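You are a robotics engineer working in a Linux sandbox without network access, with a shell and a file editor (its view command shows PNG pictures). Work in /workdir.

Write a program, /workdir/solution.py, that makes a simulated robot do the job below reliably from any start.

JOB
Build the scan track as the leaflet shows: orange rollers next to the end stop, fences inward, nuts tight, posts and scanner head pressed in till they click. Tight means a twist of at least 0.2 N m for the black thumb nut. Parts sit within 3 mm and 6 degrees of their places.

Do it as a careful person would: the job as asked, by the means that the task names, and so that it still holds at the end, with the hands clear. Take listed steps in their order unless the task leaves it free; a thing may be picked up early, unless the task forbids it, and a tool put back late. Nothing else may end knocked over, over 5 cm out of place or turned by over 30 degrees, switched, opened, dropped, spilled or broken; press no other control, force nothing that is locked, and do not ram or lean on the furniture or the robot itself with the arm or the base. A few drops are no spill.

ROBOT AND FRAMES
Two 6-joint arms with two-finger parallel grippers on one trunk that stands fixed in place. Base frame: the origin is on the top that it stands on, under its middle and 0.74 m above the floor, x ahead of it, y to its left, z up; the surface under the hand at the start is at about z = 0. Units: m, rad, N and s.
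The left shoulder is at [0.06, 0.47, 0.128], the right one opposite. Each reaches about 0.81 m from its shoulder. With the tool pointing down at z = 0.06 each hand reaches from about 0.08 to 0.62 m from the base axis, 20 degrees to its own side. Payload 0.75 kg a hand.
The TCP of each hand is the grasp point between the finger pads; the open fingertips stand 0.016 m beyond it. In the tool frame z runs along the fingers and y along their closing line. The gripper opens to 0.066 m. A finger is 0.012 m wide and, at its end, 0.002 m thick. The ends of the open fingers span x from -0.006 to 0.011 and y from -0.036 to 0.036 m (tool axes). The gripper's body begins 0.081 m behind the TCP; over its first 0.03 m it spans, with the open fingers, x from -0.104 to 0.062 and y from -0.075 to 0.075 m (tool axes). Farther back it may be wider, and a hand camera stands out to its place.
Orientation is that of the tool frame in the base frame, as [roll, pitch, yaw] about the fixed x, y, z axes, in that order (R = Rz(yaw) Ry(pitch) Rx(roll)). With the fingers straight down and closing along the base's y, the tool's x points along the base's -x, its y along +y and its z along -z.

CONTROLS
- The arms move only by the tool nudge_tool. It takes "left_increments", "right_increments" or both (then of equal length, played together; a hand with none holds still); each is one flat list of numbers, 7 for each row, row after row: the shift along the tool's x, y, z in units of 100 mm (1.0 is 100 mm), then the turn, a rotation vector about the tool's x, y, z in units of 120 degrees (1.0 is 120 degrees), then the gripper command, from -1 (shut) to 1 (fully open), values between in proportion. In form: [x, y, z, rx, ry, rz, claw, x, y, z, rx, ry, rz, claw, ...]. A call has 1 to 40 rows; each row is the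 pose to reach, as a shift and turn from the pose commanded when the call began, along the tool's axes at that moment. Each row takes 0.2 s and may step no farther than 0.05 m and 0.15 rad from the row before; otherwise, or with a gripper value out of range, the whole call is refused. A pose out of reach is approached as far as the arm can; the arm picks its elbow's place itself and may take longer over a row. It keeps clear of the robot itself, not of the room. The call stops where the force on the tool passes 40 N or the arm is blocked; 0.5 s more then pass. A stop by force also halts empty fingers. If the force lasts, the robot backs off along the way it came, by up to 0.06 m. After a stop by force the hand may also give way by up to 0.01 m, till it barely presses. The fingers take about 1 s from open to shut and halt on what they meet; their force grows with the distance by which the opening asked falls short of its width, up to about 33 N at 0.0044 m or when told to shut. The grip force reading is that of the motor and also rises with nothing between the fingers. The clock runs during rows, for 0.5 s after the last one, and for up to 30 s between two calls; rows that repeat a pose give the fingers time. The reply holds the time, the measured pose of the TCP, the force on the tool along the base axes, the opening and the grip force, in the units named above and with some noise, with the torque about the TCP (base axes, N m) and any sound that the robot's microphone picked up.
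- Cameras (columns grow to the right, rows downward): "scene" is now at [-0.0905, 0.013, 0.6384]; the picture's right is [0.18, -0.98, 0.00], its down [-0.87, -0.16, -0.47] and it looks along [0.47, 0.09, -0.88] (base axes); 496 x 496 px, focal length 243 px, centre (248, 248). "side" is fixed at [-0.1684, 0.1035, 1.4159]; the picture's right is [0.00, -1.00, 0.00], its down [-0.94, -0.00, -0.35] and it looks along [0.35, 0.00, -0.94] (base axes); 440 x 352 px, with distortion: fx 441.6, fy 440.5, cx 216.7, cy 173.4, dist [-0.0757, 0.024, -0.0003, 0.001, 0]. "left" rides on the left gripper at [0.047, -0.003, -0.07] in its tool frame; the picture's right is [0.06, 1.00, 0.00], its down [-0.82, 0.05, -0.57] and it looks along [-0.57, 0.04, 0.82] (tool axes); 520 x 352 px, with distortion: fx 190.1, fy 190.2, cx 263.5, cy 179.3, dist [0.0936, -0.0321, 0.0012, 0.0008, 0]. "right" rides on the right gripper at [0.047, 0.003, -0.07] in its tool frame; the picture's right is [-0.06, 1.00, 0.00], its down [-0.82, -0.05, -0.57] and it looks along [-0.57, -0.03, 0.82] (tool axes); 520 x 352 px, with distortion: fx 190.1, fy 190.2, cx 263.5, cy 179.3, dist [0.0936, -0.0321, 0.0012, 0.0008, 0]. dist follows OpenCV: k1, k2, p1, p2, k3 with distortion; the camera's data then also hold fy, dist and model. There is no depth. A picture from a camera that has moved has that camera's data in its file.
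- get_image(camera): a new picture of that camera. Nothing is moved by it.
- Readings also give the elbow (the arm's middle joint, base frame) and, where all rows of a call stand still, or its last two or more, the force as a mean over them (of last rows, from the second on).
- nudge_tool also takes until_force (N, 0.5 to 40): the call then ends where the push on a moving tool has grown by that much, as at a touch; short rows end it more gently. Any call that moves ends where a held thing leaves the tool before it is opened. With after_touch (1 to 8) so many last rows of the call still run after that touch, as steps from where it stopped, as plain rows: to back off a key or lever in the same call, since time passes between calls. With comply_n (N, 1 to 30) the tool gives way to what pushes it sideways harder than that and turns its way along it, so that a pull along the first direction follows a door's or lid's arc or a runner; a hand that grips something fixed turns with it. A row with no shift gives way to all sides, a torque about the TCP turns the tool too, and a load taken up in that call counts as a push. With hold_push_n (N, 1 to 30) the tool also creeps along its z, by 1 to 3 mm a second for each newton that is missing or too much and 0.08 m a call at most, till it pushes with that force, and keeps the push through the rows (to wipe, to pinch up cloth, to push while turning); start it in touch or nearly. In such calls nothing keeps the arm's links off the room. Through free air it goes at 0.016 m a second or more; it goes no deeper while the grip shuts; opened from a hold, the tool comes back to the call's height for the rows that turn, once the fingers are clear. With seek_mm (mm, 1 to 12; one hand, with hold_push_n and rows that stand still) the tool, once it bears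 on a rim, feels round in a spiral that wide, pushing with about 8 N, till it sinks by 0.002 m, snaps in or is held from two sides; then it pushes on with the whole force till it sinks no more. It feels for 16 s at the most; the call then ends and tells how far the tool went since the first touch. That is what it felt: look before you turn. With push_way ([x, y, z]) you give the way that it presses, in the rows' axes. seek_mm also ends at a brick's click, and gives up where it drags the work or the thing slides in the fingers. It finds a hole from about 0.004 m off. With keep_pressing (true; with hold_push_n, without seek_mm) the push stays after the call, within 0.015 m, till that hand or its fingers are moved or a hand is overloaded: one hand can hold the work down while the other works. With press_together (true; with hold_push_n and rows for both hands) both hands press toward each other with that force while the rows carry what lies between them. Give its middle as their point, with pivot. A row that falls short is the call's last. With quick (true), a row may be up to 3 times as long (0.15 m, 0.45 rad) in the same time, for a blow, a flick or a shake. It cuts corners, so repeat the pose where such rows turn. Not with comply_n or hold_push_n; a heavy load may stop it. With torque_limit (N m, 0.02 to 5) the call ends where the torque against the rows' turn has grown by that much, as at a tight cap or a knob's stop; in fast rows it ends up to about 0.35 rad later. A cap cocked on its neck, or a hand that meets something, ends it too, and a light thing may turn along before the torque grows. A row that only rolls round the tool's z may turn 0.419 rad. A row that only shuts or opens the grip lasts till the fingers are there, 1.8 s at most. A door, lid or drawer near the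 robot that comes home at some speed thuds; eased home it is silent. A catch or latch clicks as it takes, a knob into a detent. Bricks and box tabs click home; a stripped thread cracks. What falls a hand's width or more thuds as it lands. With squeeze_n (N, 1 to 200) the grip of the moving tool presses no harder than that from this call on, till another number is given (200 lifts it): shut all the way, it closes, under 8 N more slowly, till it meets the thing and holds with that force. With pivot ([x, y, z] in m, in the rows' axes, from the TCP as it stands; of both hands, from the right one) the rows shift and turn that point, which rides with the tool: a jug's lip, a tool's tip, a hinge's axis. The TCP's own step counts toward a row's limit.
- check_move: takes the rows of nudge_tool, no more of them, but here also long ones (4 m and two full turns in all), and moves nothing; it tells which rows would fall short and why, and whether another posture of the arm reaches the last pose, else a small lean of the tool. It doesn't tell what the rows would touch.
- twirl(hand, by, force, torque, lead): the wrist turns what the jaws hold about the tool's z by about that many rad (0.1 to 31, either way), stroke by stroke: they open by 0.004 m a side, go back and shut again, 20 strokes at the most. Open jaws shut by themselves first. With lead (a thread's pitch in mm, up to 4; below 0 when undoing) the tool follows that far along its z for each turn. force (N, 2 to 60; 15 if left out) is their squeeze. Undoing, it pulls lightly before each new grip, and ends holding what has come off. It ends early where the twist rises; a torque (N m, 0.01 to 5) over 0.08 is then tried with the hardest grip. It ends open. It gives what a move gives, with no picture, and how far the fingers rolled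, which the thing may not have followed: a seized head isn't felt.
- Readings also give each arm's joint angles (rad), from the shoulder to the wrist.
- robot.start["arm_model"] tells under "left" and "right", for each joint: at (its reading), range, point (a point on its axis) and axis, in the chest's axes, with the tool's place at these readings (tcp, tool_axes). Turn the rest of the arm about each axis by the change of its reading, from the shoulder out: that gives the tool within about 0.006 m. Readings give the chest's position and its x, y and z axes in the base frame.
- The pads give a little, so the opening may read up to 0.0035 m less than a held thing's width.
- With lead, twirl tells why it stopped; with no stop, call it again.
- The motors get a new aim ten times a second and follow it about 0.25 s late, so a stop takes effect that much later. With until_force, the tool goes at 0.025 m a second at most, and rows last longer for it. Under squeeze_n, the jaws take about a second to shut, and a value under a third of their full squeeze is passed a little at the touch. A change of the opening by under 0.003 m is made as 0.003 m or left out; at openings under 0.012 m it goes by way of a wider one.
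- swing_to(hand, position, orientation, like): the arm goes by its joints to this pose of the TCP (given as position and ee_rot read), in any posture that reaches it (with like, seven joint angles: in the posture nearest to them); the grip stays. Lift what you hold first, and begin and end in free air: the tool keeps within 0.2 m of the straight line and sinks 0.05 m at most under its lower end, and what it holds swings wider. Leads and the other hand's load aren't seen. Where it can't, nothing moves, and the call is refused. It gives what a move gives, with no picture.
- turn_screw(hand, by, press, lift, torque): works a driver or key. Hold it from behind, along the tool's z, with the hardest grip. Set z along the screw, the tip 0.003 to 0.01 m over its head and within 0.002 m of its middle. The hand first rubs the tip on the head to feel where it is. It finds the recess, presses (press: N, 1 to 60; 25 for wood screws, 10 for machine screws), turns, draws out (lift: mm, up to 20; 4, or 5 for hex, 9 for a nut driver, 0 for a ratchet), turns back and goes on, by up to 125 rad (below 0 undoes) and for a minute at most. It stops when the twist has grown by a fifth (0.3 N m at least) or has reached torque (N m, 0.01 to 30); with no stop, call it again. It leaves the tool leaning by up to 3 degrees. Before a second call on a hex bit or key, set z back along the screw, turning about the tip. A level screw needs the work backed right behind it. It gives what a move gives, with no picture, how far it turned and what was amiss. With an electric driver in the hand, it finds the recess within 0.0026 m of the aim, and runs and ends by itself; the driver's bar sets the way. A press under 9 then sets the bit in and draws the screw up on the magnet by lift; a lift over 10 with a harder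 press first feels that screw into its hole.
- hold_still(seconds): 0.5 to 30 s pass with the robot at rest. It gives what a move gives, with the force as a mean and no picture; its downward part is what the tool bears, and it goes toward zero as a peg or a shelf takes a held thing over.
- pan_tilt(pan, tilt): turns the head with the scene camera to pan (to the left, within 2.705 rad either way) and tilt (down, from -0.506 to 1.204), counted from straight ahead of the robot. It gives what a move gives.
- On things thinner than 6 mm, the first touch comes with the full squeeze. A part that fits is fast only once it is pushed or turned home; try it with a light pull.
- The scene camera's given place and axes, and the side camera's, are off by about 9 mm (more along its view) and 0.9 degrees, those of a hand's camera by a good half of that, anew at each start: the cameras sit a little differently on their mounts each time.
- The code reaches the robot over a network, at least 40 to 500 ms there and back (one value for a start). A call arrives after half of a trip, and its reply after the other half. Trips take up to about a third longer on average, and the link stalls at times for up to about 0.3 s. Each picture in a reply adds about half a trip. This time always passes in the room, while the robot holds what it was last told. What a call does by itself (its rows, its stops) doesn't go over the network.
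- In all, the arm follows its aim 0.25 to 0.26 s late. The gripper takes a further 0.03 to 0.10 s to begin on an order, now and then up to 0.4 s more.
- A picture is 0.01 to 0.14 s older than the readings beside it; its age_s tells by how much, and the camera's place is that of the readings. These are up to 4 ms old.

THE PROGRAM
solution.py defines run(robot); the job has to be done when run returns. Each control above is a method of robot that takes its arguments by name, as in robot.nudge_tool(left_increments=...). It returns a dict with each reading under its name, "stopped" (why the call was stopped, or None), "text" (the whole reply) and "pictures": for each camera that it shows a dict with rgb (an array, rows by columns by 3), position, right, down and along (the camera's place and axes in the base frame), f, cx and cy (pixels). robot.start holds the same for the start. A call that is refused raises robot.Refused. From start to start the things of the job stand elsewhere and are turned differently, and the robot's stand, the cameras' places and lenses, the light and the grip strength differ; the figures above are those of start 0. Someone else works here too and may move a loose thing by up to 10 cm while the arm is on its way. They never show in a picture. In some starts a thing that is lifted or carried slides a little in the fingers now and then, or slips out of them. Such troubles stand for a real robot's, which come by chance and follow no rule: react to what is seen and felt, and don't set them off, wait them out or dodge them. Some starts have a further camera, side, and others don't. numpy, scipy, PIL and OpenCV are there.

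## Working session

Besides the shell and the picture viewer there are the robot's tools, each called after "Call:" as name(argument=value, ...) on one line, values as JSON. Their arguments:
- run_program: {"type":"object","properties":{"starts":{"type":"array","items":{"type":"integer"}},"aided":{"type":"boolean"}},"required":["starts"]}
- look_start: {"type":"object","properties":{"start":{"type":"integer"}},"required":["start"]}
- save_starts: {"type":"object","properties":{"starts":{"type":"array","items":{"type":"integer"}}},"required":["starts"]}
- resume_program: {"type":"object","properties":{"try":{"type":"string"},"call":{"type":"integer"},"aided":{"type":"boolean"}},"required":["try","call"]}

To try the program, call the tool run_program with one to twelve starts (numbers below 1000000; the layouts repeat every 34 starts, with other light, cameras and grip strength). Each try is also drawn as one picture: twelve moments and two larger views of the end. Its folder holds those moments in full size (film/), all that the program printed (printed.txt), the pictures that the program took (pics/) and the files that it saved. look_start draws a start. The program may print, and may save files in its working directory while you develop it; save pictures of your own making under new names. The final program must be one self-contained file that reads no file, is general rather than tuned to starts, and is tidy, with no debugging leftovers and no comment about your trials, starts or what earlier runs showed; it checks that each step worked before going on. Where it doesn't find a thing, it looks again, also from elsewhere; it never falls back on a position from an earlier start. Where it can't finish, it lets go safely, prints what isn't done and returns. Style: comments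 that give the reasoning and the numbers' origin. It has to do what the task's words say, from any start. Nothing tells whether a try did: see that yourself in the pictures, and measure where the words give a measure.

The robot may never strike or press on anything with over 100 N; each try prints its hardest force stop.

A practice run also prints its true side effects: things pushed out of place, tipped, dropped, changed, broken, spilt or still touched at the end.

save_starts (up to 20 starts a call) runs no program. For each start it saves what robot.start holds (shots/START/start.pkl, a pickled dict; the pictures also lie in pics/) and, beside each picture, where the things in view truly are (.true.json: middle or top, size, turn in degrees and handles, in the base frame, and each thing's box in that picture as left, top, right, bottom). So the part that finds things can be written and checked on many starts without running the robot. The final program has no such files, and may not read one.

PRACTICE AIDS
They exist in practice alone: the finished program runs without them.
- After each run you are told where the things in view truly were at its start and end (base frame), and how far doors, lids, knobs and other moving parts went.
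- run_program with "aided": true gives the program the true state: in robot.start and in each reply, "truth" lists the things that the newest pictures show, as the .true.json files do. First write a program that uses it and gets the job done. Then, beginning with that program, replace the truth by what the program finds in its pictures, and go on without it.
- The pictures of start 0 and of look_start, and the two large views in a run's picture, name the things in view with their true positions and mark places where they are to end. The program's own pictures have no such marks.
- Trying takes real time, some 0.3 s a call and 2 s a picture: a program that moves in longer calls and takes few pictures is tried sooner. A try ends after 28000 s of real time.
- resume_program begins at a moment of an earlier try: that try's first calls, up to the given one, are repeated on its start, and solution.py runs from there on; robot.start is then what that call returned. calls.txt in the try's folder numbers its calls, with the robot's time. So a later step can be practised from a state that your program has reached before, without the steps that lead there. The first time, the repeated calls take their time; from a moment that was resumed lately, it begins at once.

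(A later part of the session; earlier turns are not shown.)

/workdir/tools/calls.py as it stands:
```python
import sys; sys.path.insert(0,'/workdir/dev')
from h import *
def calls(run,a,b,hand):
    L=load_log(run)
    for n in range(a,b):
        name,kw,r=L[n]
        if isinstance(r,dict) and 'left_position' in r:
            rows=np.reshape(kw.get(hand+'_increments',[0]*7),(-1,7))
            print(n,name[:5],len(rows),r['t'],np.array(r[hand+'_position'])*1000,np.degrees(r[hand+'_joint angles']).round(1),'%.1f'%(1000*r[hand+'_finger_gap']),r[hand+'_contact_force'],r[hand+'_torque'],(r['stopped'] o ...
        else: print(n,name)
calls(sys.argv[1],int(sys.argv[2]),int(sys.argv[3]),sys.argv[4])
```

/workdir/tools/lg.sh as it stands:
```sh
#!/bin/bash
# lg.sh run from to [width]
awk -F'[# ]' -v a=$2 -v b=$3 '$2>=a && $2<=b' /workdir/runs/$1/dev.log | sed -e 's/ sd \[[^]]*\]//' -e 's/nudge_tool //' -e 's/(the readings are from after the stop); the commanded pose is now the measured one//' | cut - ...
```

```bash
cd /workdir && tools/lg.sh 022_start20 790 850 150 | grep -v "fit frame"; echo; tools/lg.sh 022_start29 800 878 150 | grep -v "fit frame"
```

```text
#790   down 20.0 [-0.58 -0.36 19.66] [ 5.4  8.2 -0.3]
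#791   down 16.0 [ 0.23  0.13 16.17] [ 4.1  6.5 -0.4]
#792   down 12.0 [ 0.91  0.17 13.8 ] [5.2 5.2 0.3]
#793   down 8.0 [-0.11  0.17  9.98] [4.9 5.2 0.3]
#794   down 4.0 [-0.13 -0.3   3.76] [0.6 0.1 1.8]
#795   down 0.0 [0.87 0.57 1.66] [ 0.8 -0.7  3.4]
#796   down -4.0 [2.25 1.92 1.6 ] [2.1 0.5 7.1]
#797   fit post (465.3 32.9 33.6|yaw 46.4 tilt 1.9) moved [-3.2 0.0 0.1|-0.0 2.5 0.0] score 0.35 [0.54 0.35 0.57] col 0.07
#797   fit post (465.3 32.9 33.6|yaw 46.4 tilt 2.0) moved [-3.2 0.0 0.1|-0.0 2.6 0.0] score 0.35 [0.55 0.35 0.57] col 0.07
#797   fit post (465.3 32.9 33.6|yaw 46.4 tilt 2.0) moved [-3.0 -0.0 12.1|-0.0 2.6 0.0] score 0.35 [0.54 0.35 0.56] col 0.08
#797   fit post (466.3 35.0 17.9|yaw 46.4 tilt 2.6) moved [-0.8 0.7 8.4|1.3 -1.7 0.0] score 0.23 [0.23 0.28 0.29] col 0.21
#797   fit post (465.2 33.1 33.8|yaw 46.6 tilt 0.2) moved [-44.5 -0.1 13.4|0.3 30.6 0.4] score 0.27 [0.52 0.27 0.37] col 0.16
#797   fit post (465.3 32.9 33.6|yaw 46.4 tilt 2.0) moved [-24.8 -0.1 4.0|-0.1 17.6 0.2] score 0.35 [0.54 0.35 0.56] col 0.07
#797   fit post (465.3 32.9 33.6|yaw 46.4 tilt 2.0) moved [18.7 0.0 2.0|0.0 -12.4 -0.2] score 0.35 [0.54 0.35 0.57] col 0.07
#797   fit post (457.7 22.1 33.8|yaw 46.7 tilt 7.0) moved [27.8 -1.9 3.2|-1.0 -22.4 -0.2] score 0.24 [0.39 0.24 0.53] col 0.41
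#797   misfit 1.8 2.2
#802   fit post (464.9 33.0 33.4|yaw -88.5 tilt 0.1) moved [0.1 -0.4 -0.4|0.0 -0.1 0.0] score 0.40 [0.4  0.43 0.74] col 0.25
#802   fit post (464.9 33.0 33.3|yaw -88.4 tilt 0.2) moved [0.1 -0.4 -0.4|0.0 -0.1 0.0] score 0.40 [0.4  0.43 0.74] col 0.25
#802   misfit 0.4 2.1
#802 RESULT post [0.1 -0.4 2.1|0.0 -0.1 0.0]
#802 PLAN post left cost 2.4 final False (466.3 31.9 168.1|yaw 136.6 tilt 159.9) None
#805   fit post (466.0 32.5 32.6|yaw -88.5 tilt 0.3) moved [0.6 1.1 -0.8|0.0 -0.1 -0.0] score 0.45 [0.45 0.48 0.46] col 0.15
#807   fit post (465.9 32.3 32.0|yaw -88.5 tilt 0.2) moved [0.8 0.6 -0.6|-0.0 -0.1 -0.0] score 0.45 [0.45 0.47 0.43] col 0.17
#808   pick 24 [ 1.05  0.42 -0.17] [-0.4 -0.5  1.2]
#810   pick 10 [-0.54  0.94 -2.42] [-3.9  4.9 -1.9]
#812   pick 0 [ 1.17 -0.9  -1.72] [ 3.  -2.7 -0.3]
#814   press [ 0.09 -0.71 -4.7 ] [ 2.7 -1.9  4.1] 0.0
#815   press [-1.01 -0.51 -5.21] [ 1.08 -1.13  4.26] 0.0
#816   press [-0.81 -0.71 -6.21] [ 1.81 -1.9   7.92] 0.0
#817   press [-0.11 -1.51 -7.61] [ 5.65 -5.88 11.91] 0.0
#818   press [-0.11 -1.51 -7.72] [ 5.76 -5.61 15.08] 0.0
#819   press [-0.12 -1.61 -7.82] [ 7.53 -7.35 19.8 ] 0.0
#820   press [-0.12 -1.61 -8.83] [  9.49 -10.36  22.93] 0.0
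#821   press [-0.12 -1.61 -8.83] [ 7.77 -8.43 24.28] 0.0
#822 STOPPED stopped in row 3 (left hand): the force on the tool passed its limit at 40 N 
#826 TROUBLE the post did not click
#826 PLAN post left cost 3.1 final False (465.4 32.8 166.9|yaw 106.6 tilt 154.9) None
#829   fit post (465.7 31.8 32.4|yaw -88.6 tilt 0.2) moved [0.3 -0.4 0.1|-0.1 0.0 -0.0] score 0.45 [0.48 0.45 0.47] col 0.52
#832   fit post (465.9 31.9 32.2|yaw -88.6 tilt 0.1) moved [0.4 -0.4 -0.1|-0.1 0.0 -0.0] score 0.45 [0.48 0.45 0.48] col 0.39
#833   pick 24 [ 0.27 -0.61  2.49] [-5.3  4.2 -1.9]
#834   pick 10 [ 1.29  0.61 -0.34] [-1.8  1.4  0.8]
#835   pick 0 [ 0.1  -1.34  2.41] [0.5 0.  0.7]
#837   press [ 0.38 -1.01 -2.11] [ 5.6 -4.5  4.1] 8.6
#838   press [-0.61 -0.11 -2.29] [ 0.89 -1.35  6.45] 8.6
#839   press [-1.3   0.29 -2.55] [ 1.5  -2.75  9.73] 8.8
#840 TEXT heard: snap
#840   press [-1.59  0.19 -3.73] [-1.11 -2.19 10.45] 8.8
#844 CHECKPOINT beam real 2004 s
#844 PLAN beam right cost 4.9 final True (348.0 -442.7 17.6|yaw -170.7 tilt 155.1) (340.5 29.5 164.6|yaw 1.4 tilt 155.1)
#847   fit beam (327.3 -444.9 0.6|yaw 9.1 tilt 0.1) moved [-0.8 1.1 1.0|-0.0 0.2 -0.1] score 0.66 [0.74 0.66 0.64] col 0.62
#849   fit beam (327.5 -444.9 0.4|yaw 9.1 tilt 0.3) moved [0.3 -0.0 -0.2|0.0 0.2 -0.0] score 0.67 [0.79 0.67 0.65] col 0.57
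#850   pick 24 [ 0.32  0.72 -0.77] [-0.8  0.9  0.8]

#802   down 20.0 [-0.09  1.7  22.28] [0.  0.  0.9]
#803   down 16.0 [ 0.59  0.47 16.54] [0.4 0.9 0.7]
#804   down 12.0 [ 1.29  0.2  13.07] [ 2.8  5.4 -0.1]
#805   down 8.0 [ 1.28  0.32 10.1 ] [ 3.2  6.8 -1. ]
#806   down 4.0 [1.04 0.22 3.42] [1.5 0.  1.8]
#807   down 0.0 [1.44 0.37 0.5 ] [ 2.2 -0.4  2.8]
#808   down -4.0 [2.13 1.33 0.33] [ 0.8 -1.4  5.5]
#809   down -8.0 [3.03 3.4  0.29] [0.  0.4 7.2]
#810   fit post (371.6 108.7 33.6|yaw 56.0 tilt 1.6) moved [-3.6 -1.0 0.1|-0.8 2.8 -0.2] score 0.46 [0.53 0.46 0.54] col 0.46
#810   misfit 2.8 0.9
#815   fit post (371.6 108.1 33.9|yaw -94.1 tilt 0.2) moved [-0.7 0.9 -1.6|-0.0 0.0 0.0] score 0.48 [0.48 0.51 0.48] col 0.46
#815   misfit 1.2 0.9
#815 RESULT post [-0.7 0.9 0.9|-0.0 0.0 0.0]
#815 PLAN post left cost 0.0 final False (370.9 104.4 166.9|yaw 85.9 tilt 179.8) None
#818   fit post (372.3 107.8 33.3|yaw -94.0 tilt 0.2) moved [0.6 0.1 -0.1|-0.1 -0.2 -0.0] score 0.49 [0.51 0.49 0.41] col 0.45
#820   fit post (372.5 107.5 33.0|yaw -94.0 tilt 0.2) moved [0.1 1.1 -0.1|-0.2 -0.2 -0.0] score 0.46 [0.53 0.46 0.42] col 0.31
#821   pick 24 [ 0.12 -0.12  0.41] [ 3.4 -4.6  0.5]
#822   pick 10 [ 0.02 -0.    1.9 ] [ 3.3 -3.2  0.9]
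#823   pick 0 [-0.66  0.01 -2.33] [-2.5  0.9  0.1]
#825   press [ 0.9  -1.2  -0.66] [ 2.  -2.8  8.6] 14.5
#826   press [-0.31  0.2  -0.57] [ 1.35 -1.46  9.19] 14.5
#827   press [-0.11 -0.09 -0.65] [ 1.89 -1.86 13.68] 14.5
#828   press [-0.41  0.3  -0.97] [ 0.97 -0.98 15.58] 14.5
#829   press [-1.02  1.41 -6.85] [ 0.59 -0.06 15.93] 14.9
#830   press [ 0.19  1.42 -9.27] [ 0.89  0.21 17.04] 14.9
#831   press [  0.78   1.62 -13.4 ] [ 1.5  -0.31 17.92] 14.9
#835 TROUBLE the post did not click
#835 PLAN post left cost 0.0 final False (372.2 104.5 166.1|yaw 116.0 tilt 179.7) None
#837   fit post (372.5 107.6 33.2|yaw -94.0 tilt 0.3) moved [0.3 0.7 0.2|-0.1 0.2 0.0] score 0.40 [0.4  0.42 0.32] col 0.48
#837   fit post (372.5 107.9 33.3|yaw -94.0 tilt 0.4) moved [0.0 0.7 0.3|-0.1 0.4 0.0] score 0.40 [0.4  0.41 0.33] col 0.48
#839   fit post (372.7 107.7 33.3|yaw -93.9 tilt 0.4) moved [0.4 1.0 0.1|-0.0 0.2 0.0] score 0.43 [0.44 0.43 0.37] col 0.26
#839   fit post (372.8 107.8 32.2|yaw -94.0 tilt 0.6) moved [0.2 1.1 -1.0|-0.1 0.6 -0.0] score 0.45 [0.47 0.45 0.38] col 0.26
#840   pick 24 [0.68 0.28 1.71] [ 2.7 -5.1  0.5]
#841   pick 10 [ 0.27  0.8  -1.02] [ 4.3 -4.9  1.4]
#842   pick 0 [ 0.5   0.32 -1.2 ] [ 0.1 -1.   1. ]
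#844   press [-0.4  -0.2  -1.81] [ 2.7 -4.4  1.7] 14.5
#845   press [-0.5   0.11 -1.79] [ 1.77 -2.86  2.57] 14.5
#846   press [-0.6   0.41 -2.  ] [ 2.21 -3.04  5.38] 14.5
#847   press [-0.5   0.61 -2.1 ] [ 0.95 -1.28  7.01] 14.5
#848   press [-0.4   0.71 -2.1 ] [ 0.57 -0.56 10.25] 14.5
#849   press [-1.71  2.41 -2.86] [-0.98  1.28 14.17] 14.5
#850   press [-0.21  1.71 -8.42] [-1.55  2.1  13.9 ] 14.5
#851   press [ 0.4   0.61 -8.79] [ 0.47 -0.69 16.69] 14.5
#852   press [  0.5    0.81 -12.14] [ 0.76 -0.41 17.98] 14.5
#856 TROUBLE the post did not click
#856 PLAN post left cost 0.0 final False (374.0 106.1 166.4|yaw 146.0 tilt 179.7) None
#858   fit post (372.8 108.2 33.4|yaw -94.0 tilt 0.3) moved [-0.5 1.4 0.1|-0.1 0.0 0.0] score 0.41 [0.41 0.47 0.35] col 0.27
#858   fit post (372.9 108.3 32.9|yaw -94.0 tilt 0.3) moved [-0.5 1.6 -0.4|-0.1 0.1 -0.0] score 0.41 [0.41 0.48 0.35] col 0.27
#860   fit post (373.0 108.0 33.3|yaw -94.0 tilt 0.3) moved [-0.3 0.8 -0.1|-0.1 0.1 0.0] score 0.42 [0.42 0.47 0.35] col 0.07
#860   fit post (373.1 108.0 32.2|yaw -94.0 tilt 0.3) moved [-0.3 0.9 -1.2|-0.2 0.2 -0.0] score 0.43 [0.43 0.47 0.34] col 0.08
#861   pick 24 [-0.17  0.06  0.35] [ 4.1 -4.9  1.4]
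#862   pick 10 [0.44 0.49 0.34] [ 0.7 -0.1  0.5]
#863   pick 0 [ 0.16  0.1  -0.18] [ 1.5 -1.1  1.8]
#865   press [ 0.7  -0.6  -0.59] [ 2.4 -2.3  8.8] 8.9
#866   press [-0.61  0.9  -0.6 ] [ 0.23 -0.04  9.76] 8.9
#867   press [-0.61  0.6  -0.7 ] [-0.06  0.65 12.67] 8.9
#868   press [-0.91  0.4  -0.8 ] [-0.52  0.83 16.29] 8.9
#869   press [-0.7   0.1  -0.91] [-1.84  2.65 19.01] 8.9
#870 TEXT heard: snap
#870   press [ 0.6   0.31 -1.91] [-0.61  2.06 21.78] 8.9
#874 CHECKPOINT beam real 2116 s
#874 PLAN beam right cost 11.4 final False (349.0 -245.8 18.1|yaw -90.4 tilt 179.9) (150.0 -125.0 18.0|yaw -30.0 tilt 180.0)
#877   fit beam (348.0 -245.8 -0.8|yaw 89.6 tilt 0.1) moved [-0.0 1.0 -0.9|0.0 0.0 -0.0] score 0.59 [0.59 0.66 0.67] col 0.70
```

```bash
cd /workdir && python3 tools/calls.py 022_start20 808 826 left | cut -c1-200; grep -h "  press \|PLAN post.*None" runs/022_*/dev.log runs/021_*/dev.log | awk '/PLAN/{if(l)print l" n="n; l=$4" "$(NF-1); n=0; next} {n++; if(n==1) l=l" first "$0; else if($NF!=g) l=l" gap "$NF; g=$NF} END{print l}' | cut -c1-120 | head -60
```

```text
808 nudge 2 1475.8 [459.1  35.9 189.6] [47.5 35.6  0.  46.7 -0.5 77.4  4.7] 25.7 [-0.4, -0.5, 1.2] [0.05, 0.03, 0.04]  last [-0.1  -0.53 11.22] [ 0.1  -0.13  0.06]
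809 nudge 3 1477.1 [462.2  33.5 173. ] [47.6 36.6  0.  48.1 -0.8 75.4  4.7] 25.7 [-2.3, 2.6, 0.5] [-0.04, -0.03, 0.03]  last [ 0.47 -4.59 14.43] [-0.05  0.04  0.51]
810 nudge 2 1478.2 [461.   33.1 174.2] [47.7 36.7  0.  47.7 -0.6 75.8  4.7] 25.7 [-3.9, 4.9, -1.9] [0.06, -0.02, -0.07]  last [-2.86 -1.28 -3.81] [ 0.19 -0.46 -0.56]
811 nudge 2 1479.3 [463.7  29.9 163.8] [47.7 37.9  0.  47.5 -0.6 75.   4.7] 25.7 [-5.2, 5.3, -1.6] [0.03, 0.06, -0.02]  last [-1.07 -0.06 11.08] [-0.03 -0.3   0.03]
812 nudge 2 1480.4 [465.2  28.9 165.5] [47.7 37.8  0.  47.6 -0.8 74.4  4.8] 25.7 [3.0, -2.7, -0.3] [-0.01, -0.01, -0.04]  last [ -4.46  -0.03 -14.14] [ 0.13 -1.5  -0.04]
813 nudge 2 1482.1 [465.5  28.  168.2] [47.7 37.5  0.  47.6 -0.7 74.1  4.8] 0.0 [6.1, -6.1, 0.9] [0.09, 0.02, 0.01]  last [ 0.  0. -0.] [-0.  0. -0.]
814 nudge 2 1483.3 [465.3  28.2 160.8] [47.7 37.3  0.  49.4 -0.8 72.5  4.8] 0.0 [2.7, -1.9, 4.1] [0.02, 0.03, -0.02]  last [ 9.32  1.29 21.18] [-0.38  1.97  0.09]
815 nudge 3 1484.6 [464.2  28.4 160.3] [47.7 37.3  0.  49.4 -0.7 72.8  4.8] 0.0 [1.5, -1.0, 4.4] [0.0, -0.02, -0.04]  last [4.46 0.04 6.92] [ 0.04  1.08 -0.02]
816 nudge 3 1485.9 [464.4  28.2 159.3] [47.8 37.5  0.  49.3 -0.7 72.9  4.8] 0.0 [0.2, 0.2, 7.7] [0.09, 0.03, 0.07]  last [3.89 0.48 7.1 ] [ 0.02  1.07 -0.02]
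817 nudge 3 1487.2 [465.1  27.4 157.9] [47.7 37.5  0.  49.6 -0.7 72.4  4.8] 0.0 [5.2, -6.2, 12.8] [0.22, 0.2, 0.04]  last [4.   0.47 7.03] [ 0.03  1.07 -0.02]
818 nudge 3 1488.5 [465.1  27.4 157.8] [47.7 37.5  0.  49.6 -0.4 72.4  4.8] 0.0 [5.8, -5.9, 15.6] [0.25, 0.23, 0.04]  last [4.56 0.56 6.83] [ 0.03  1.08 -0.02]
819 nudge 3 1489.7 [465.1  27.3 157.7] [47.6 37.5  0.  49.6 -0.4 72.4  4.8] 0.0 [7.5, -7.7, 19.8] [0.35, 0.35, 0.01]  last [4.53 0.62 6.82] [ 0.01  1.07 -0.02]
820 nudge 3 1491.0 [465.1  27.3 156.7] [47.6 37.5  0.  49.8 -0.3 72.   4.8] 0.0 [8.8, -10.2, 23.4] [0.42, 0.35, 0.01]  last [4.54 0.69 6.79] [ 0.01  1.07 -0.02]
821 nudge 3 1492.3 [465.1  27.3 156.7] [47.6 37.4  0.  50.  -0.3 71.8  4.8] 0.0 [6.5, -7.8, 23.9] [0.3, 0.17, 0.02]  last [4.52 0.71 6.79] [ 0.01  1.07 -0.02]
822 nudge 3 1493.6 [465.5  27.1 156.4] [47.6 37.3  0.  50.4 -0.1 71.3  4.8] 0.0 [1.2, -1.9, -0.2] [0.04, 0.03, 0.04] nd): the force on the tool passed its limit a last [4.49 0.73 6.78] [ 0.01  1.08 -0
823 nudge 2 1494.7 [467.4  26.4 163.6] [47.5 37.3  0.  49.2 -0.1 71.9  4.7] 0.0 [-1.6, 1.5, -2.3] [-0.01, -0.05, 0.03]  last [ -8.02   2.5  -13.72] [ 0.01 -1.61 -0.04]
824 nudge 2 1496.2 [466.9  26.8 163.7] [47.5 37.3  0.  49.1 -0.1 72.1  4.7] 26.0 [-1.9, 0.5, -1.5] [-0.02, -0.06, 0.06]  last [ 0.  0. -0.] [ 0. -0.  0.]
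825 nudge 4 1497.6 [461.   34.1 202. ] [47.4 34.8  0.  46.3 -0.2 76.6  4.7] 26.0 [0.0, 0.1, -1.2] [-0.06, 0.02, 0.0]  last [ -6.7   -0.76 -45.32] [ 0.07 -1.37  0.05]
right 179.8) first #831   press [-0.41 -0.39 -1.52] [-2.2 -3.5  0.3] 8.8 gap 8.7 n=4
right 160.1) first #874   press [-0.33  0.32 -1.96] [4.2 4.9 1. ] 8.7 gap 26.0 gap 26.2 gap 26.5 n=15
left 179.7) first #762   press [ 0.6  -0.71 -0.58] [ 0.5 -1.9 10. ] 8.8 n=5
left 175.1) first #817   press [-0.   -0.4   0.02] [ 4.2 -3.4  3.4] 8.8 gap 26.2 n=12
left 179.9) first #769   press [-0.97 -1.51  0.16] [-0.8  0.9  7.9] 8.6 n=4
left 179.8) first #814   press [ 0.39 -0.31 -2.52] [ 0.2 -1.1  6.2] 14.6 gap 26.7 gap 27.0 n=11
left 179.7) first #783   press [ 0.03 -1.34 -2.15] [ 0.8 -4.   6.9] 14.5 n=5
left 165.1) first #829   press [-0.47 -0.84 -1.38] [ 3.4 -4.6  3.9] 8.8 gap 25.7 gap 26.0 gap 25.7 gap 26.0 gap 26.2 n=1
left 179.9) first #788   press [ 0.35 -0.98 -0.91] [0.  0.  9.4] 8.8 n=6
left 175.0) first #836   press [-0.89 -0.29 -0.27] [ 2.3 -4.1  3.7] 14.6 gap 25.7 gap 25.9 gap 26.1 gap 26.3 n=11
right 179.9) first #794   press [ 0.5  0.4 -2.3] [-0.2  1.6  4. ] 8.6 n=4
right 164.9) first #836   press [ 0.59  1.4  -0.28] [2.  2.1 7.8] 8.6 gap 9.0 gap 26.1 gap 26.5 n=12
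left 179.8) first #766   press [-0.3  -1.81 -1.2 ] [ 1.3 -4.6  4.1] 8.6 gap 8.8 gap 8.6 n=7
left 159.9) first #814   press [ 0.09 -0.71 -4.7 ] [ 2.7 -1.9  4.1] 0.0 n=8
left 154.9) first #837   press [ 0.38 -1.01 -2.11] [ 5.6 -4.5  4.1] 8.6 gap 8.8 gap 25.8 gap 25.9 gap 25.8 gap 25.9 gap 
left 179.8) first #794   press [ 1.36 -1.21  0.02] [ 0.8 -3.7  7.6] 8.7 n=5
left 164.9) first #842   press [ 0.01 -0.91  0.16] [ 2.6 -2.4  8.6] 8.7 gap 25.8 gap 26.0 n=12
left 179.8) first #838   press [-0.3   0.2  -0.51] [ 1.7 -4.1  4.6] 8.8 n=8
left 159.8) first #888   press [ 0.29 -0.72 -0.83] [ 5.  -4.8  4.3] 14.7 gap 25.7 gap 26.0 gap 25.7 n=16
left 179.7) first #799   press [-0.24 -1.   -0.51] [1.3 0.  8.2] 8.7 n=4
left 179.9) first #876   press [ 0.58 -0.39 -1.3 ] [-0.5 -1.4  5.3] 14.5 gap 26.2 gap 26.3 gap 26.2 gap 26.3 n=9
right 179.7) first #784   press [ 0.41  0.9  -0.79] [-1.   1.5  7.1] 8.7 n=6
right 164.6) first #830   press [ 0.72 -1.   -1.3 ] [3.6 5.5 2.6] 8.7 gap 26.0 gap 26.4 n=12
left 179.8) first #758   press [ 0.81 -0.7  -0.57] [ 1.  -0.9  8.1] 8.9 n=5
left 179.8) first #825   press [ 0.9  -1.2  -0.66] [ 2.  -2.8  8.6] 14.5 gap 14.9 n=7
left 179.7) first #844   press [-0.4  -0.2  -1.81] [ 2.7 -4.4  1.7] 14.5 n=9
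left 179.7) first #865   press [ 0.7  -0.6  -0.59] [ 2.4 -2.3  8.8] 8.9 gap 25.7 gap 26.1 n=12
left 179.8) first #723   press [ 1.11 -1.05 -0.52] [0.9 0.1 9.9] 8.8 gap 8.6 gap 8.8 n=4
left 179.6) first #768   press [ 0.2  0.2 -1. ] [ 0.4 -0.5  6.5] 8.8 gap 26.4 gap 26.3 gap 26.4 n=11
right 179.8) first #766   press [-0.2   0.    0.02] [1.9 3.4 3.5] 8.8 n=7
right 164.8) first #812   press [-0.3  0.2 -0.5] [1.7 0.8 0.5] 8.8 gap 25.9 gap 26.2 gap 26.6 n=13
left 179.8) first #772   press [-0.31 -0.7   0.85] [-0.4  1.3  4.7] 8.8 n=5
left 160.0) first #819   press [ 0.79 -0.62 -1.07] [ 4.8 -4.8  3.3] 14.7 gap 25.9 gap 25.5 n=15
left 179.7) first #751   press [-0.4 -1.7  0.1] [-0.5 -2.4  9.9] 8.6 n=4
left 170.1) first #799   press [0.2 0.2 0. ] [ 3.7 -5.5  2.2] 8.6 gap 25.8 gap 25.7 gap 25.9 gap 25.8 gap 25.9 gap 26.0 
left 179.8) first #798   press [0.31 0.   0.52] [ 0.1 -0.2  7.2] 8.7 n=3
left 165.0) first #843   press [-0.3  -0.91 -1.78] [ 0.2 -0.4  4.1] 8.7 gap 25.8 gap 26.0 n=12
right 179.7) first #776   press [ 0.52  0.28 -0.34] [2.  2.6 8.8] 8.7 n=4
right 159.8) first #819   press [ 0.2   1.25 -0.25] [4.2 5.7 2.8] 8.7 gap 25.8 gap 26.1 n=15
right 179.9) first #881   press [ 0.39 -0.61 -0.9 ] [1.3 3.9 2.3] 8.7 n=8
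right 160.0) first #930   press [-0.73  0.61 -0.57] [-0.8  1.   4.9] 8.4 n=5
left 179.9) first #905   press [ 0.11 -1.   -0.4 ] [1.2 0.5 6.7] 8.7 n=5
left 179.8) first #963   press [-0.99  0.   -2.29] [ 2.  -1.5  0.1] 14.6 gap 26.0 gap 26.2 gap 26.5 n=15
left 179.6) first #897   press [-0.2   0.59 -0.54] [ 1.1 -0.9  5. ] 8.6 n=6
left 179.9) first #971   press [ 0.4  -0.81 -0.52] [ 0.6 -0.2  9.3] 8.6 gap 26.3 gap 26.6 n=9
left 179.6) first #769   press [ 0.46 -1.41 -0.82] [ 1.3 -1.2  7.6] 8.6 n=5
left 175.1) first #816   press [-0.4   0.31 -0.01] [ 3.8 -4.1  3.3] 8.6 gap 26.1 gap 26.4 gap 26.7 gap 26.4 n=14
left 179.5) first #787   press [-0.2  -0.11 -0.69] [ 0.  -0.6  9.3] 8.7 n=4
left 164.9) first #835   press [-0.11 -0.12 -0.47] [ 4.8 -4.3  3. ] 8.7 gap 26.1 gap 26.4
```

```bash
cd /workdir && for f in runs/018_*/dev.log runs/021_*/dev.log runs/022_*/dev.log; do grep -B2 -A1 "passed its limit" $f | grep -v "fit " | sed -e 's/(the readings.*//' -e 's/nudge_tool stopped in//' -e "s|^|$(basename $(dirname $f)) |" | cut -c1-140; done; python3 tools/calls.py 022_start25 470 476 left | cut -c1-200;  python3 tools/calls.py 022_start11 559 565 right | cut -c1-200
```

```text
018_start12 #557 STOPPED  row 2 (right hand): the force on the tool passed its limit at 40 N 
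018_start12 #557 TROUBLE the right hand met something: stopped in row 2 (right hand): the force on the tool passed its limit at 40 N 
018_start12 #558 SET DOWN nut cost 1.2 (375.0 -100.0 0.0|yaw 0.0 tilt 0.0)
018_start27 #998   pick 0 [-0.36 -0.73  0.62] [-0.3  0.3  2.2]
018_start27 #999   closed 43.7 29.2 [-1.2 -0.4 1.7|0.2 0.0 0.2] [-0.95  0.13  1.26]
018_start27 #1000 STOPPED  row 3 (right hand): the force on the tool passed its limit at 48 N 
018_start27 #1000 TROUBLE the scanner head could not be lifted: stopped in row 3 (right hand): the force on the tool passed its limit at 48 
018_start27 #1001 STOPPED  row 3 (right hand): the force on the tool passed its limit at 48 N 
018_start27 #1001 SET DOWN scanner head cost 7.0 (469.5 -386.9 18.9|yaw -1.0 tilt 0.3)
018_start30 #863   pick 0 [-0.71  0.12 -0.66] [0.4 0.6 1.9]
018_start30 #864   closed 43.7 32.9 [0.4 0.3 1.0|0.4 0.1 0.3] [-1.67 -0.98  2.29]
018_start30 #865 STOPPED  row 4 (right hand): the force on the tool passed its limit at 54 N 
018_start30 #865 TROUBLE the scanner head could not be lifted: stopped in row 4 (right hand): the force on the tool passed its limit at 54 N
018_start30 #866 STOPPED  row 3 (right hand): the force on the tool passed its limit at 56 N 
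018_start30 #866 SET DOWN scanner head cost 9.6 (467.6 -281.3 20.4|yaw -0.0 tilt 0.2)
018_start30 #868 STOPPED  row 3 (right hand): the force on the tool passed its limit at 60 N 
018_start30 #868 TROUBLE setting down the right arm was stopped on its way: stopped in row 3 (right hand): the force on the tool passed its 
018_start30 #869 STOPPED  row 3 (right hand): the force on the tool passed its limit at 48 N 
018_start30 #869 SET DOWN scanner head cost 109.6 (467.6 -281.3 20.4|yaw -0.0 tilt 0.2)
018_start65 #1069   press [ 0.68  1.75 -0.63] [-2.52  0.74 28.19] 25.6
018_start65 #1070   press [ 0.6   1.83 -0.75] [-3.95  1.17 32.62] 25.6
018_start65 #1071 STOPPED  row 3 (left hand): the force on the tool passed its limit at 42 N 
018_start65 #1071 TROUBLE the scanner head did not click
018_start87 #841   closed 45.5 32.2 [-0.1 -0.7 0.6|0.2 0.2 0.2] [-3.16  5.3   4.14]
018_start87 #842   lifted 45.5 [ 11.9 -20.5 -30.7]
018_start87 #843 STOPPED  row 2 (left hand): the force on the tool passed its limit at 51 N 
018_start87 #843 TROUBLE the left arm was stopped on its way: stopped in row 2 (left hand): the force on the tool passed its limit at 51 N 
018_start87 #844 SET DOWN scanner head cost 18.6 (421.9 -129.2 20.5|yaw 0.2 tilt 0.4)
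018_start87 #846 STOPPED  row 3 (left hand): the force on the tool passed its limit at 41 N 
018_start87 #846 TROUBLE setting down the left arm was stopped on its way: stopped in row 3 (left hand): the force on the tool passed its li
018_start87 #847 SET DOWN scanner head cost 118.6 (421.9 -129.2 20.5|yaw 0.2 tilt 0.4)
018_start87 --
018_start87 #852 STOPPED  row 3 (left hand): the force on the tool passed its limit at 40 N 
018_start87 #852 TROUBLE setting down the left hand met something: stopped in row 3 (left hand): the force on the tool passed its limit at 4
018_start87 #853 SET DOWN scanner head cost 113.3 (421.7 -129.2 20.4|yaw 0.3 tilt 0.4)
021_start99 #679   down 17.5 [ 0.08  0.37 18.52] [-0.3  1.6  1.4]
021_start99 #680   down 12.5 [ 0.28  0.41 12.5 ] [-0.2  0.9  0.5]
021_start99 #681 STOPPED  row 2 (right hand): the force on the tool passed its limit at 40 N 
021_start99 #681   down 8.5 [-0.63  0.25  8.1 ] [0.  1.1 0. ]
021_start99 --
021_start99 #948   press [ 1.82  2.18 -2.44] [-0.35  4.38 26.95] 26.4
021_start99 #949   press [ 1.92  2.18 -2.65] [-0.17  4.82 29.64] 26.4
021_start99 #950 STOPPED  row 3 (left hand): the force on the tool passed its limit at 40 N 
021_start99 #950 TEXT nudge_tool heard: snap
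022_start11 #561   down 17.5 [-0.77 -3.29 12.09] [-3.3 -3.8  0.8]
022_start11 #562 STOPPED  row 2 (right hand): the force on the tool passed its limit at 40 N 
022_start11 #562   down 12.5 [-1.    0.77  9.23] [0.5 0.9 0.1]
022_start20 #820   press [-0.12 -1.61 -8.83] [  9.49 -10.36  22.93] 0.0
022_start20 #821   press [-0.12 -1.61 -8.83] [ 7.77 -8.43 24.28] 0.0
022_start20 #822 STOPPED  row 3 (left hand): the force on the tool passed its limit at 40 N 
022_start20 #826 TROUBLE the post did not click
022_start25 #470   down 17.5 [ 0.53 -1.05 19.66] [0.3 0.  1.7]
022_start25 #471   down 12.5 [-0.65 -0.04 12.04] [0.4 0.3 1.1]
022_start25 #472 STOPPED  row 2 (left hand): the force on the tool passed its limit at 40 N 
022_start25 #472   down 8.5 [-1.2   1.56  8.49] [-0.2 -0.3 -1.5]
470 nudge 3 868.8 [210.6 273.5  90.3] [ 49.7 -13.8   0.  132.5   4.   62.  122.6] 24.8 [0.3, 0.0, 1.7] [0.03, 0.04, -0.02]  last [-0.74  1.9  15.78] [-0.64 -1.12 -0.04]
471 nudge 2 869.9 [209.6 274.4  82.7] [ 49.7 -12.9   0.  133.3   4.   60.8 122.6] 24.8 [0.4, 0.3, 1.1] [0.02, 0.03, -0.01]  last [-0.83  0.08  6.47] [-0.34 -0.34 -0.21]
472 nudge 2 871.2 [209.2 275.8  79.2] [ 49.6 -12.3   0.  133.6   4.1  60.5 122.9] 24.8 [-0.2, -0.3, -1.5] [-0.05, -0.06, 0.02] nd): the force on the tool passed its limit a last [-2.68 -2.55  3.46] [-
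473 nudge 3 872.5 [209.2 275.8  79.2] [ 49.6 -12.3   0.  133.6   4.1  60.5 122.9] 24.8 [1.1, -1.3, 1.2] [0.0, 0.01, -0.05]  last [-1.4   1.86  2.85] [-0.53 -0.35 -0.04]
474 nudge 14 876.1 [209.7 275.6  77.8] [  49.6  -12.2    0.   133.7    4.    60.1 -160.2] 24.5 [1.5, -3.1, -4.3] [-0.07, -0.14, 0.03]  last [0. 0. 0.] [  0.     0.   283.47]
475 nudge 2 877.2 [209.2 275.1  79.2] [  49.5  -12.2    0.   133.4    4.3   60.6 -160.4] 24.5 [4.1, -7.0, -25.5] [-0.2, -0.07, 0.01]  last [  6.87   4.   -16.57] [-1.18  2.82  0.03]
559 nudge 39 1046.6 [361.4  -9.8  95. ] [  56.2   42.7    0.    49.9    1.6   86.5 -125.1] 24.8 [2.1, 1.9, 1.4] [-0.05, 0.02, -0.06]  last [-225.04   80.42  -43.42] [  -0.96    0.41 -149.08]
560 get_image
561 nudge 2 1048.8 [362.8 -13.5  80.4] [  55.6   43.3    0.    51.7    2.2   85.1 -125.2] 24.8 [-3.3, -3.8, 0.8] [0.0, -0.04, -0.05]  last [ 1.14  2.62 19.12] [-0.67 -1.19  0.12]
562 nudge 2 1050.1 [362.4  -9.7  77.6] [  55.9   43.3    0.    52.1    2.1   83.7 -125.6] 24.8 [0.5, 0.9, 0.1] [-0.02, -0.04, -0.02] and): the force on the tool passed its limit  last [-4.04 -6.29 -9.
563 nudge 3 1051.4 [362.2 -10.2  77.1] [  55.9   43.3    0.    52.2    2.2   83.8 -125.6] 25.2 [-1.9, -2.5, 0.4] [0.03, 0.03, -0.02]  last [-0.68  1.57  5.93] [-0.63 -0.41  0.03]
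564 nudge 14 1055.0 [363.2 -11.3  76.1] [ 55.6  43.5   0.   52.2   2.5  83.9 159.8] 24.8 [-0.9, -2.6, 2.5] [0.09, -0.05, 0.05]  last [0. 0. 0.] [  0.     0.   285.96]
```

```bash
cd /workdir && tools/lg.sh 022_start100 92 112 150 | grep -v "fit frame" | cut -c1-150; echo; tools/lg.sh 022_start22 264 380 140 | grep -v "fit frame" | awk '/down/{last=$0; next} {if(last)print last; last=""; if($1!=p)print; p=$1}' | cut -c1-140
```

```text
#94   fit steel roller (351.8 -94.5 38.3|yaw -0.8 tilt 0.0) moved [0.1 0.5 0.1|-0.0 0.1 -0.2] score 0.36 [0.36 0.4  0.42] col 0.76
#94   fit steel roller (351.2 -94.1 39.7|yaw -1.0 tilt 2.5) moved [-0.5 0.9 1.5|-2.4 0.9 -0.5] score 0.39 [0.42 0.39 0.44] col 0.76
#94   misfit 0.8 0.2
#94 RESULT steel roller [0.1 0.5 0.1|-0.0 0.1 -0.2]
#94 CHECKPOINT steel roller real 417 s
#94 PLAN steel roller left cost 0.3 final True (559.2 249.4 26.8|yaw 89.7 tilt 179.2) (340.2 -45.8 44.1|yaw 179.5 tilt 170.0)
#96   fit steel roller (559.3 236.5 23.3|yaw 88.9 tilt 0.8) moved [-0.9 -0.2 2.6|-0.0 0.3 -0.8] score 0.28 [0.6  0.28 0.37] col 0.90
#96   fit steel roller (558.9 236.0 21.0|yaw 89.2 tilt 6.0) moved [-1.4 0.2 0.2|4.5 3.0 -0.7] score 0.35 [0.57 0.35 0.39] col 0.87
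#98   fit steel roller (558.9 236.1 23.6|yaw 89.5 tilt 1.0) moved [-0.3 0.4 0.2|-0.0 0.4 0.6] score 0.25 [0.66 0.25 0.4 ] col 0.76
#98   fit steel roller (558.8 236.1 23.4|yaw 89.6 tilt 2.8) moved [-0.4 0.5 0.1|1.9 0.8 0.7] score 0.26 [0.69 0.26 0.41] col 0.76
#98 TROUBLE the steel roller is not where it was
#100   fit steel roller (558.8 236.2 24.9|yaw 89.5 tilt 0.9) moved [-0.3 0.5 1.6|0.1 -0.3 0.6] score 0.53 [0.57 0.53 0.47] col 0.91
#102   fit steel roller (559.0 235.8 25.3|yaw 89.5 tilt 0.9) moved [-0.4 -0.2 0.3|0.0 0.1 -0.0] score 0.49 [0.58 0.49 0.44] col 0.91
#102 PLAN steel roller left cost 0.3 final True (559.2 247.8 31.3|yaw 89.5 tilt 179.1) (340.2 -45.8 44.1|yaw 179.5 tilt 170.0)
#104   fit steel roller (559.1 236.4 23.2|yaw 89.3 tilt 5.1) moved [0.5 -0.1 -2.1|-5.9 1.0 -0.1] score 0.32 [0.66 0.32 0.4 ] col 0.88
#104   fit steel roller (559.1 236.4 23.2|yaw 89.3 tilt 5.1) moved [0.5 -0.1 -2.1|-5.9 1.0 -0.1] score 0.32 [0.66 0.32 0.4 ] col 0.88
#106   fit steel roller (558.9 235.7 22.6|yaw 89.4 tilt 5.4) moved [-0.6 0.3 -0.5|-0.0 0.9 0.1] score 0.38 [0.63 0.38 0.39] col 0.75
#106   fit steel roller (558.9 235.7 22.6|yaw 89.4 tilt 5.4) moved [-0.6 0.3 -0.5|-0.0 0.9 0.1] score 0.38 [0.63 0.38 0.39] col 0.75
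#107   pick 24 [ 0.2   0.72 -1.62] [0.5 0.5 1.1]
#108   pick 10 [ 0.1   0.69 -0.31] [ 0.  -0.2  1.6]
#109   pick 0 [ 0.23  0.44 -0.77] [ 0.7 -0.3  1.7]
#110   closed 24.8 31.6 [0.8 -1.1 3.0|0.4 0.2 -0.1] [-0.72  0.85  1.66]
#111   lifted 24.6 [ 0.3 -0.6 -3.5]

#264   fit end stop (328.4 -157.7 7.1|yaw -90.2 tilt 0.3) moved [0.4 0.1 -0.2|0.1 -0.2 0.0] score 0.68 [0.7  0.68 0.59] col 1.00
#267   fit rail (495.3 8.5 0.5|yaw -86.2 tilt 0.2) moved [0.1 1.6 0.9|0.1 0.0 -0.8] score 0.54 [0.54 0.57 0.59] col 0.93
#269   fit rail (495.4 8.4 0.6|yaw -86.2 tilt 0.2) moved [0.1 0.0 0.1|0.1 0.0 0.0] score 0.46 [0.46 0.59 0.56] col 0.92
#272   pick 24 [ 1.14  0.45 -0.49] [ 5.2 -5.7 -0.8]
#273   pick 10 [0.31 0.32 0.2 ] [0.8 0.  1.3]
#275   pick 0 [-0.31  0.03 -1.97] [-6.4  4.8  0.8]
#276   closed 5.5 27.1 [-1.0 1.4 2.5|-0.0 -0.1 0.1] [-0.24  1.09  2.28]
#277   lifted 5.5 [-0.1  0.9 -4.1]
#279   fit rail (255.7 27.4 87.6|yaw -90.2 tilt 1.4) moved [-1.0 0.4 2.6|0.5 -0.2 -0.4] score 0.45 [0.45 0.51 0.6 ] col 0.78
#285   down 7.0 [ 1.74 -0.98 14.38] [-1.3  4.1 12. ]
#287   fit rail (253.1 30.4 72.1|yaw -89.8 tilt 1.2) moved [-0.6 0.9 1.0|1.1 0.7 0.3] score 0.34 [0.34 0.55 0.48] col 0.82
#294   down 7.0 [ 2.89 -4.1  16.86] [ 0.   2.  12.4]
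#296   fit rail (255.4 24.0 72.5|yaw -89.9 tilt 0.4) moved [-0.1 -0.3 -1.6|-0.1 1.0 -0.0] score 0.41 [0.41 0.56 0.5 ] col 0.81
#302   down 11.0 [ 0.56 -0.8  15.42] [ 0.3  1.6 10.6]
#304   fit rail (250.4 29.8 68.8|yaw -89.6 tilt 1.1) moved [-0.2 0.3 -1.2|-0.0 0.7 0.3] score 0.35 [0.35 0.47 0.52] col 0.83
#311   down 7.0 [ 2.01 -3.1  15.82] [-1.3  2.8 10.1]
#313   fit rail (255.3 23.0 72.5|yaw -90.3 tilt 0.8) moved [-0.5 0.6 -0.5|0.5 1.0 0.2] score 0.30 [0.3  0.41 0.41] col 0.80
#320   down 7.0 [ 1.37 -1.6  14.88] [-1.4  4.8 14.1]
#322   fit rail (256.4 27.8 71.2|yaw -90.5 tilt 0.7) moved [-0.5 0.1 -0.5|0.2 0.7 0.0] score 0.32 [0.32 0.53 0.57] col 0.79
#326   down 11.0 [ 0.63 -1.19 15.42] [-0.6  2.5  9.6]
#328   fit rail (253.2 26.3 70.3|yaw -89.9 tilt 1.1) moved [-0.5 0.9 0.1|1.1 0.4 0.5] score 0.34 [0.34 0.56 0.49] col 0.81
#334   down 11.0 [ 0.71 -0.46 16.03] [1.3 1.8 9.5]
#336   fit rail (254.2 26.0 72.0|yaw -90.1 tilt 0.3) moved [0.8 -0.1 -0.8|0.1 0.6 -0.0] score 0.32 [0.32 0.55 0.44] col 0.81
#345   down -1.0 [ 1.45 -0.9   2.16] [0.1 0.5 7.8]
#346   fit rail (253.8 27.9 46.5|yaw -90.1 tilt 0.3) moved [0.2 -0.1 -0.5|0.0 0.4 -0.0] score 0.33 [0.33 0.57 0.46] col 0.80
#351   fit rail (253.7 27.7 46.3|yaw -90.5 tilt 0.3) moved [-0.3 -0.0 1.3|0.0 0.3 -0.1] score 0.43 [0.43 0.7  0.53] col 0.92
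#353   fit rail (560.4 4.0 0.4|yaw -90.3 tilt 0.2) moved [0.4 0.4 0.8|-0.1 0.1 -0.4] score 0.47 [0.47 0.56 0.55] col 0.93
#355   fit rail (560.6 3.8 0.5|yaw -90.3 tilt 0.2) moved [0.2 0.2 0.1|-0.0 0.0 -0.0] score 0.46 [0.46 0.52 0.56] col 0.93
#356   pick 24 [-0.6   0.43 -0.92] [-6.9  4.6 -0.7]
#357   pick 10 [1.37 0.2  0.41] [-6.   4.5  0.1]
#358   pick 0 [ 0.42 -0.51  0.95] [-7.3  5.5  0.4]
#359   closed 5.5 27.3 [-3.9 1.4 -2.2|-0.3 -0.4 -0.1] [-3.93  3.55  2.46]
#360   lifted 5.5 [-1.   1.7 -4. ]
#362   fit rail (155.0 273.5 25.4|yaw -119.9 tilt 2.0) moved [-0.3 0.3 -1.5|0.2 -0.1 -0.3] score 0.43 [0.43 0.48 0.54] col 0.64
#367   down -4.0 [ 1.41 -0.66 -1.34] [-3.4  4.  16.7]
#372   fit rail (151.6 274.7 -1.0|yaw -120.1 tilt 0.2) moved [-0.5 1.5 -1.0|-0.1 -0.1 -0.1] score 0.55 [0.57 0.55 0.59] col 0.92
#374   fit rail (151.7 275.9 -1.5|yaw -120.1 tilt 0.2) moved [-1.2 -0.5 -0.5|0.2 0.2 -0.0] score 0.45 [0.45 0.62 0.57] col 0.91
#376   fit rail (151.9 276.5 -1.3|yaw -120.2 tilt 0.3) moved [-0.6 -0.2 0.1|0.1 0.0 -0.0] score 0.37 [0.37 0.63 0.54] col 0.90
#377   pick 24 [ 0.24 -0.73  0.2 ] [0.4 0.3 1.4]
#378   pick 10 [-0.11 -0.36 -0.24] [ 0.2 -0.2  1.3]
#379   pick 0 [ 0.65 -0.49  0.28] [-0.4  0.   1.5]
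#380   closed 5.5 26.9 [0.3 -0.6 0.6|-0.1 0.0 0.0] [-0.77 -0.78  4.64]
```

```bash
cd /workdir && for f in runs/01[4-9]_*/dev.log runs/02*/dev.log; do grep -E "left the (tool|fingers)|thud|TROUBLE.*(not where|not seen|missed)" $f | sed -e 's/; the commanded.*//' -e 's/nudge_tool //' -e "s|^|$(basename $(dirname $f)) |" | cut -c1-130 | head -4; done
```

```text
015_start2 #704 TROUBLE a post is not where it was
015_start5 #233 TROUBLE the end stop is not seen in the fingers
015_start8 #222 TROUBLE a end stop is not where it was
015_start8 #675 TROUBLE a post is not where it was
015_start8 #695 TROUBLE the post is not seen in the fingers
015_start8 #735 TROUBLE a post is not where it was
017_start1 #1229 STOPPED stopped in row 2 (left hand): the held thing left the tool
017_start1 #1348 TROUBLE a post is not where it was
017_start1 #1354 TROUBLE a post is not where it was
017_start1 #1364 TROUBLE a post is not where it was
017_start10 #525 TROUBLE the nut has left the fingers
017_start10 #526 STOPPED stopped in row 1 (left hand): the held thing left the tool
017_start3 #306 TROUBLE a nut is not where it was
017_start3 #447 TROUBLE the frame is not where it was
017_start31 #794 TROUBLE the frame is not where it was
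017_start31 #797 TROUBLE setting down the stand is not where it was
017_start31 #800 TROUBLE setting down the stand is not where it was
017_start31 #803 TROUBLE setting down the stand is not where it was
017_start50 #58 TROUBLE the frame is not where it was
017_start50 #629 TROUBLE the fingers missed a nut on its stud
017_start50 #804 TROUBLE the frame is not where it was
017_start50 #930 TROUBLE the frame is not where it was
017_start53 #429 TROUBLE a rail is not where it was
017_start53 #433 TROUBLE a rail is not where it was
017_start53 #437 TROUBLE a rail is not where it was
017_start53 #441 TROUBLE a rail is not where it was
018_start24 #814 STOPPED stopped in row 31 (right hand): the held thing left the tool
018_start24 #814 TEXT heard: thud
018_start24 #814 TROUBLE the right arm was stopped on its way: stopped in row 31 (right hand): the held thing left the tool
018_start27 #616 STOPPED stopped in row 4 (right hand): the held thing left the tool
018_start27 #616 TROUBLE the right arm was stopped on its way: stopped in row 4 (right hand): the held thing left the tool
018_start27 #858 TROUBLE the post is not seen in the fingers
018_start27 #877 TROUBLE setting down the post is not seen in the fingers
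018_start32 #581 STOPPED stopped in row 2 (left hand): the held thing left the tool
018_start32 #601 STOPPED stopped in row 2 (left hand): the held thing left the tool
018_start32 #621 STOPPED stopped in row 2 (left hand): the held thing left the tool
018_start32 #940 TROUBLE a scanner head is not where it was
018_start33 #895 TROUBLE a scanner head is not where it was
018_start35 #72 TROUBLE a steel roller is not where it was
018_start35 #76 TROUBLE a steel roller is not where it was
018_start4 #718 TROUBLE a post is not where it was
018_start4 #771 TROUBLE a post is not where it was
018_start65 #400 STOPPED stopped in row 2 (left hand): the held thing left the tool
018_start65 #470 TROUBLE the fingers missed the nut
018_start7 #346 TROUBLE a nut is not where it was
018_start7 #604 STOPPED stopped in row 2 (right hand): the held thing left the tool
018_start7 #884 TROUBLE a scanner head is not where it was
021_start6 #246 STOPPED stopped in row 6 (right hand): the held thing left the tool
021_start6 #246 TROUBLE the right arm was stopped on its way: stopped in row 6 (right hand): the held thing left the tool
021_start61 #295 TROUBLE a rail is not where it was
021_start61 #831 TROUBLE a beam is not where it was
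021_start66 #967 TROUBLE a scanner head is not where it was
021_start67 #239 TROUBLE a end stop is not where it was
021_start67 #287 TROUBLE the end stop is not seen in the fingers
021_start84 #856 TROUBLE a beam is not where it was
021_start99 #440 TROUBLE a nut is not where it was
022_start100 #98 TROUBLE the steel roller is not where it was
022_start11 #641 TROUBLE the nut is not where it was
022_start13 #315 TROUBLE the rail is not where it was
022_start18 #496 TROUBLE the nut is not where it was
022_start21 #391 STOPPED stopped in row 2 (left hand): the held thing left the tool
022_start25 #563 TROUBLE the nut is not where it was
```

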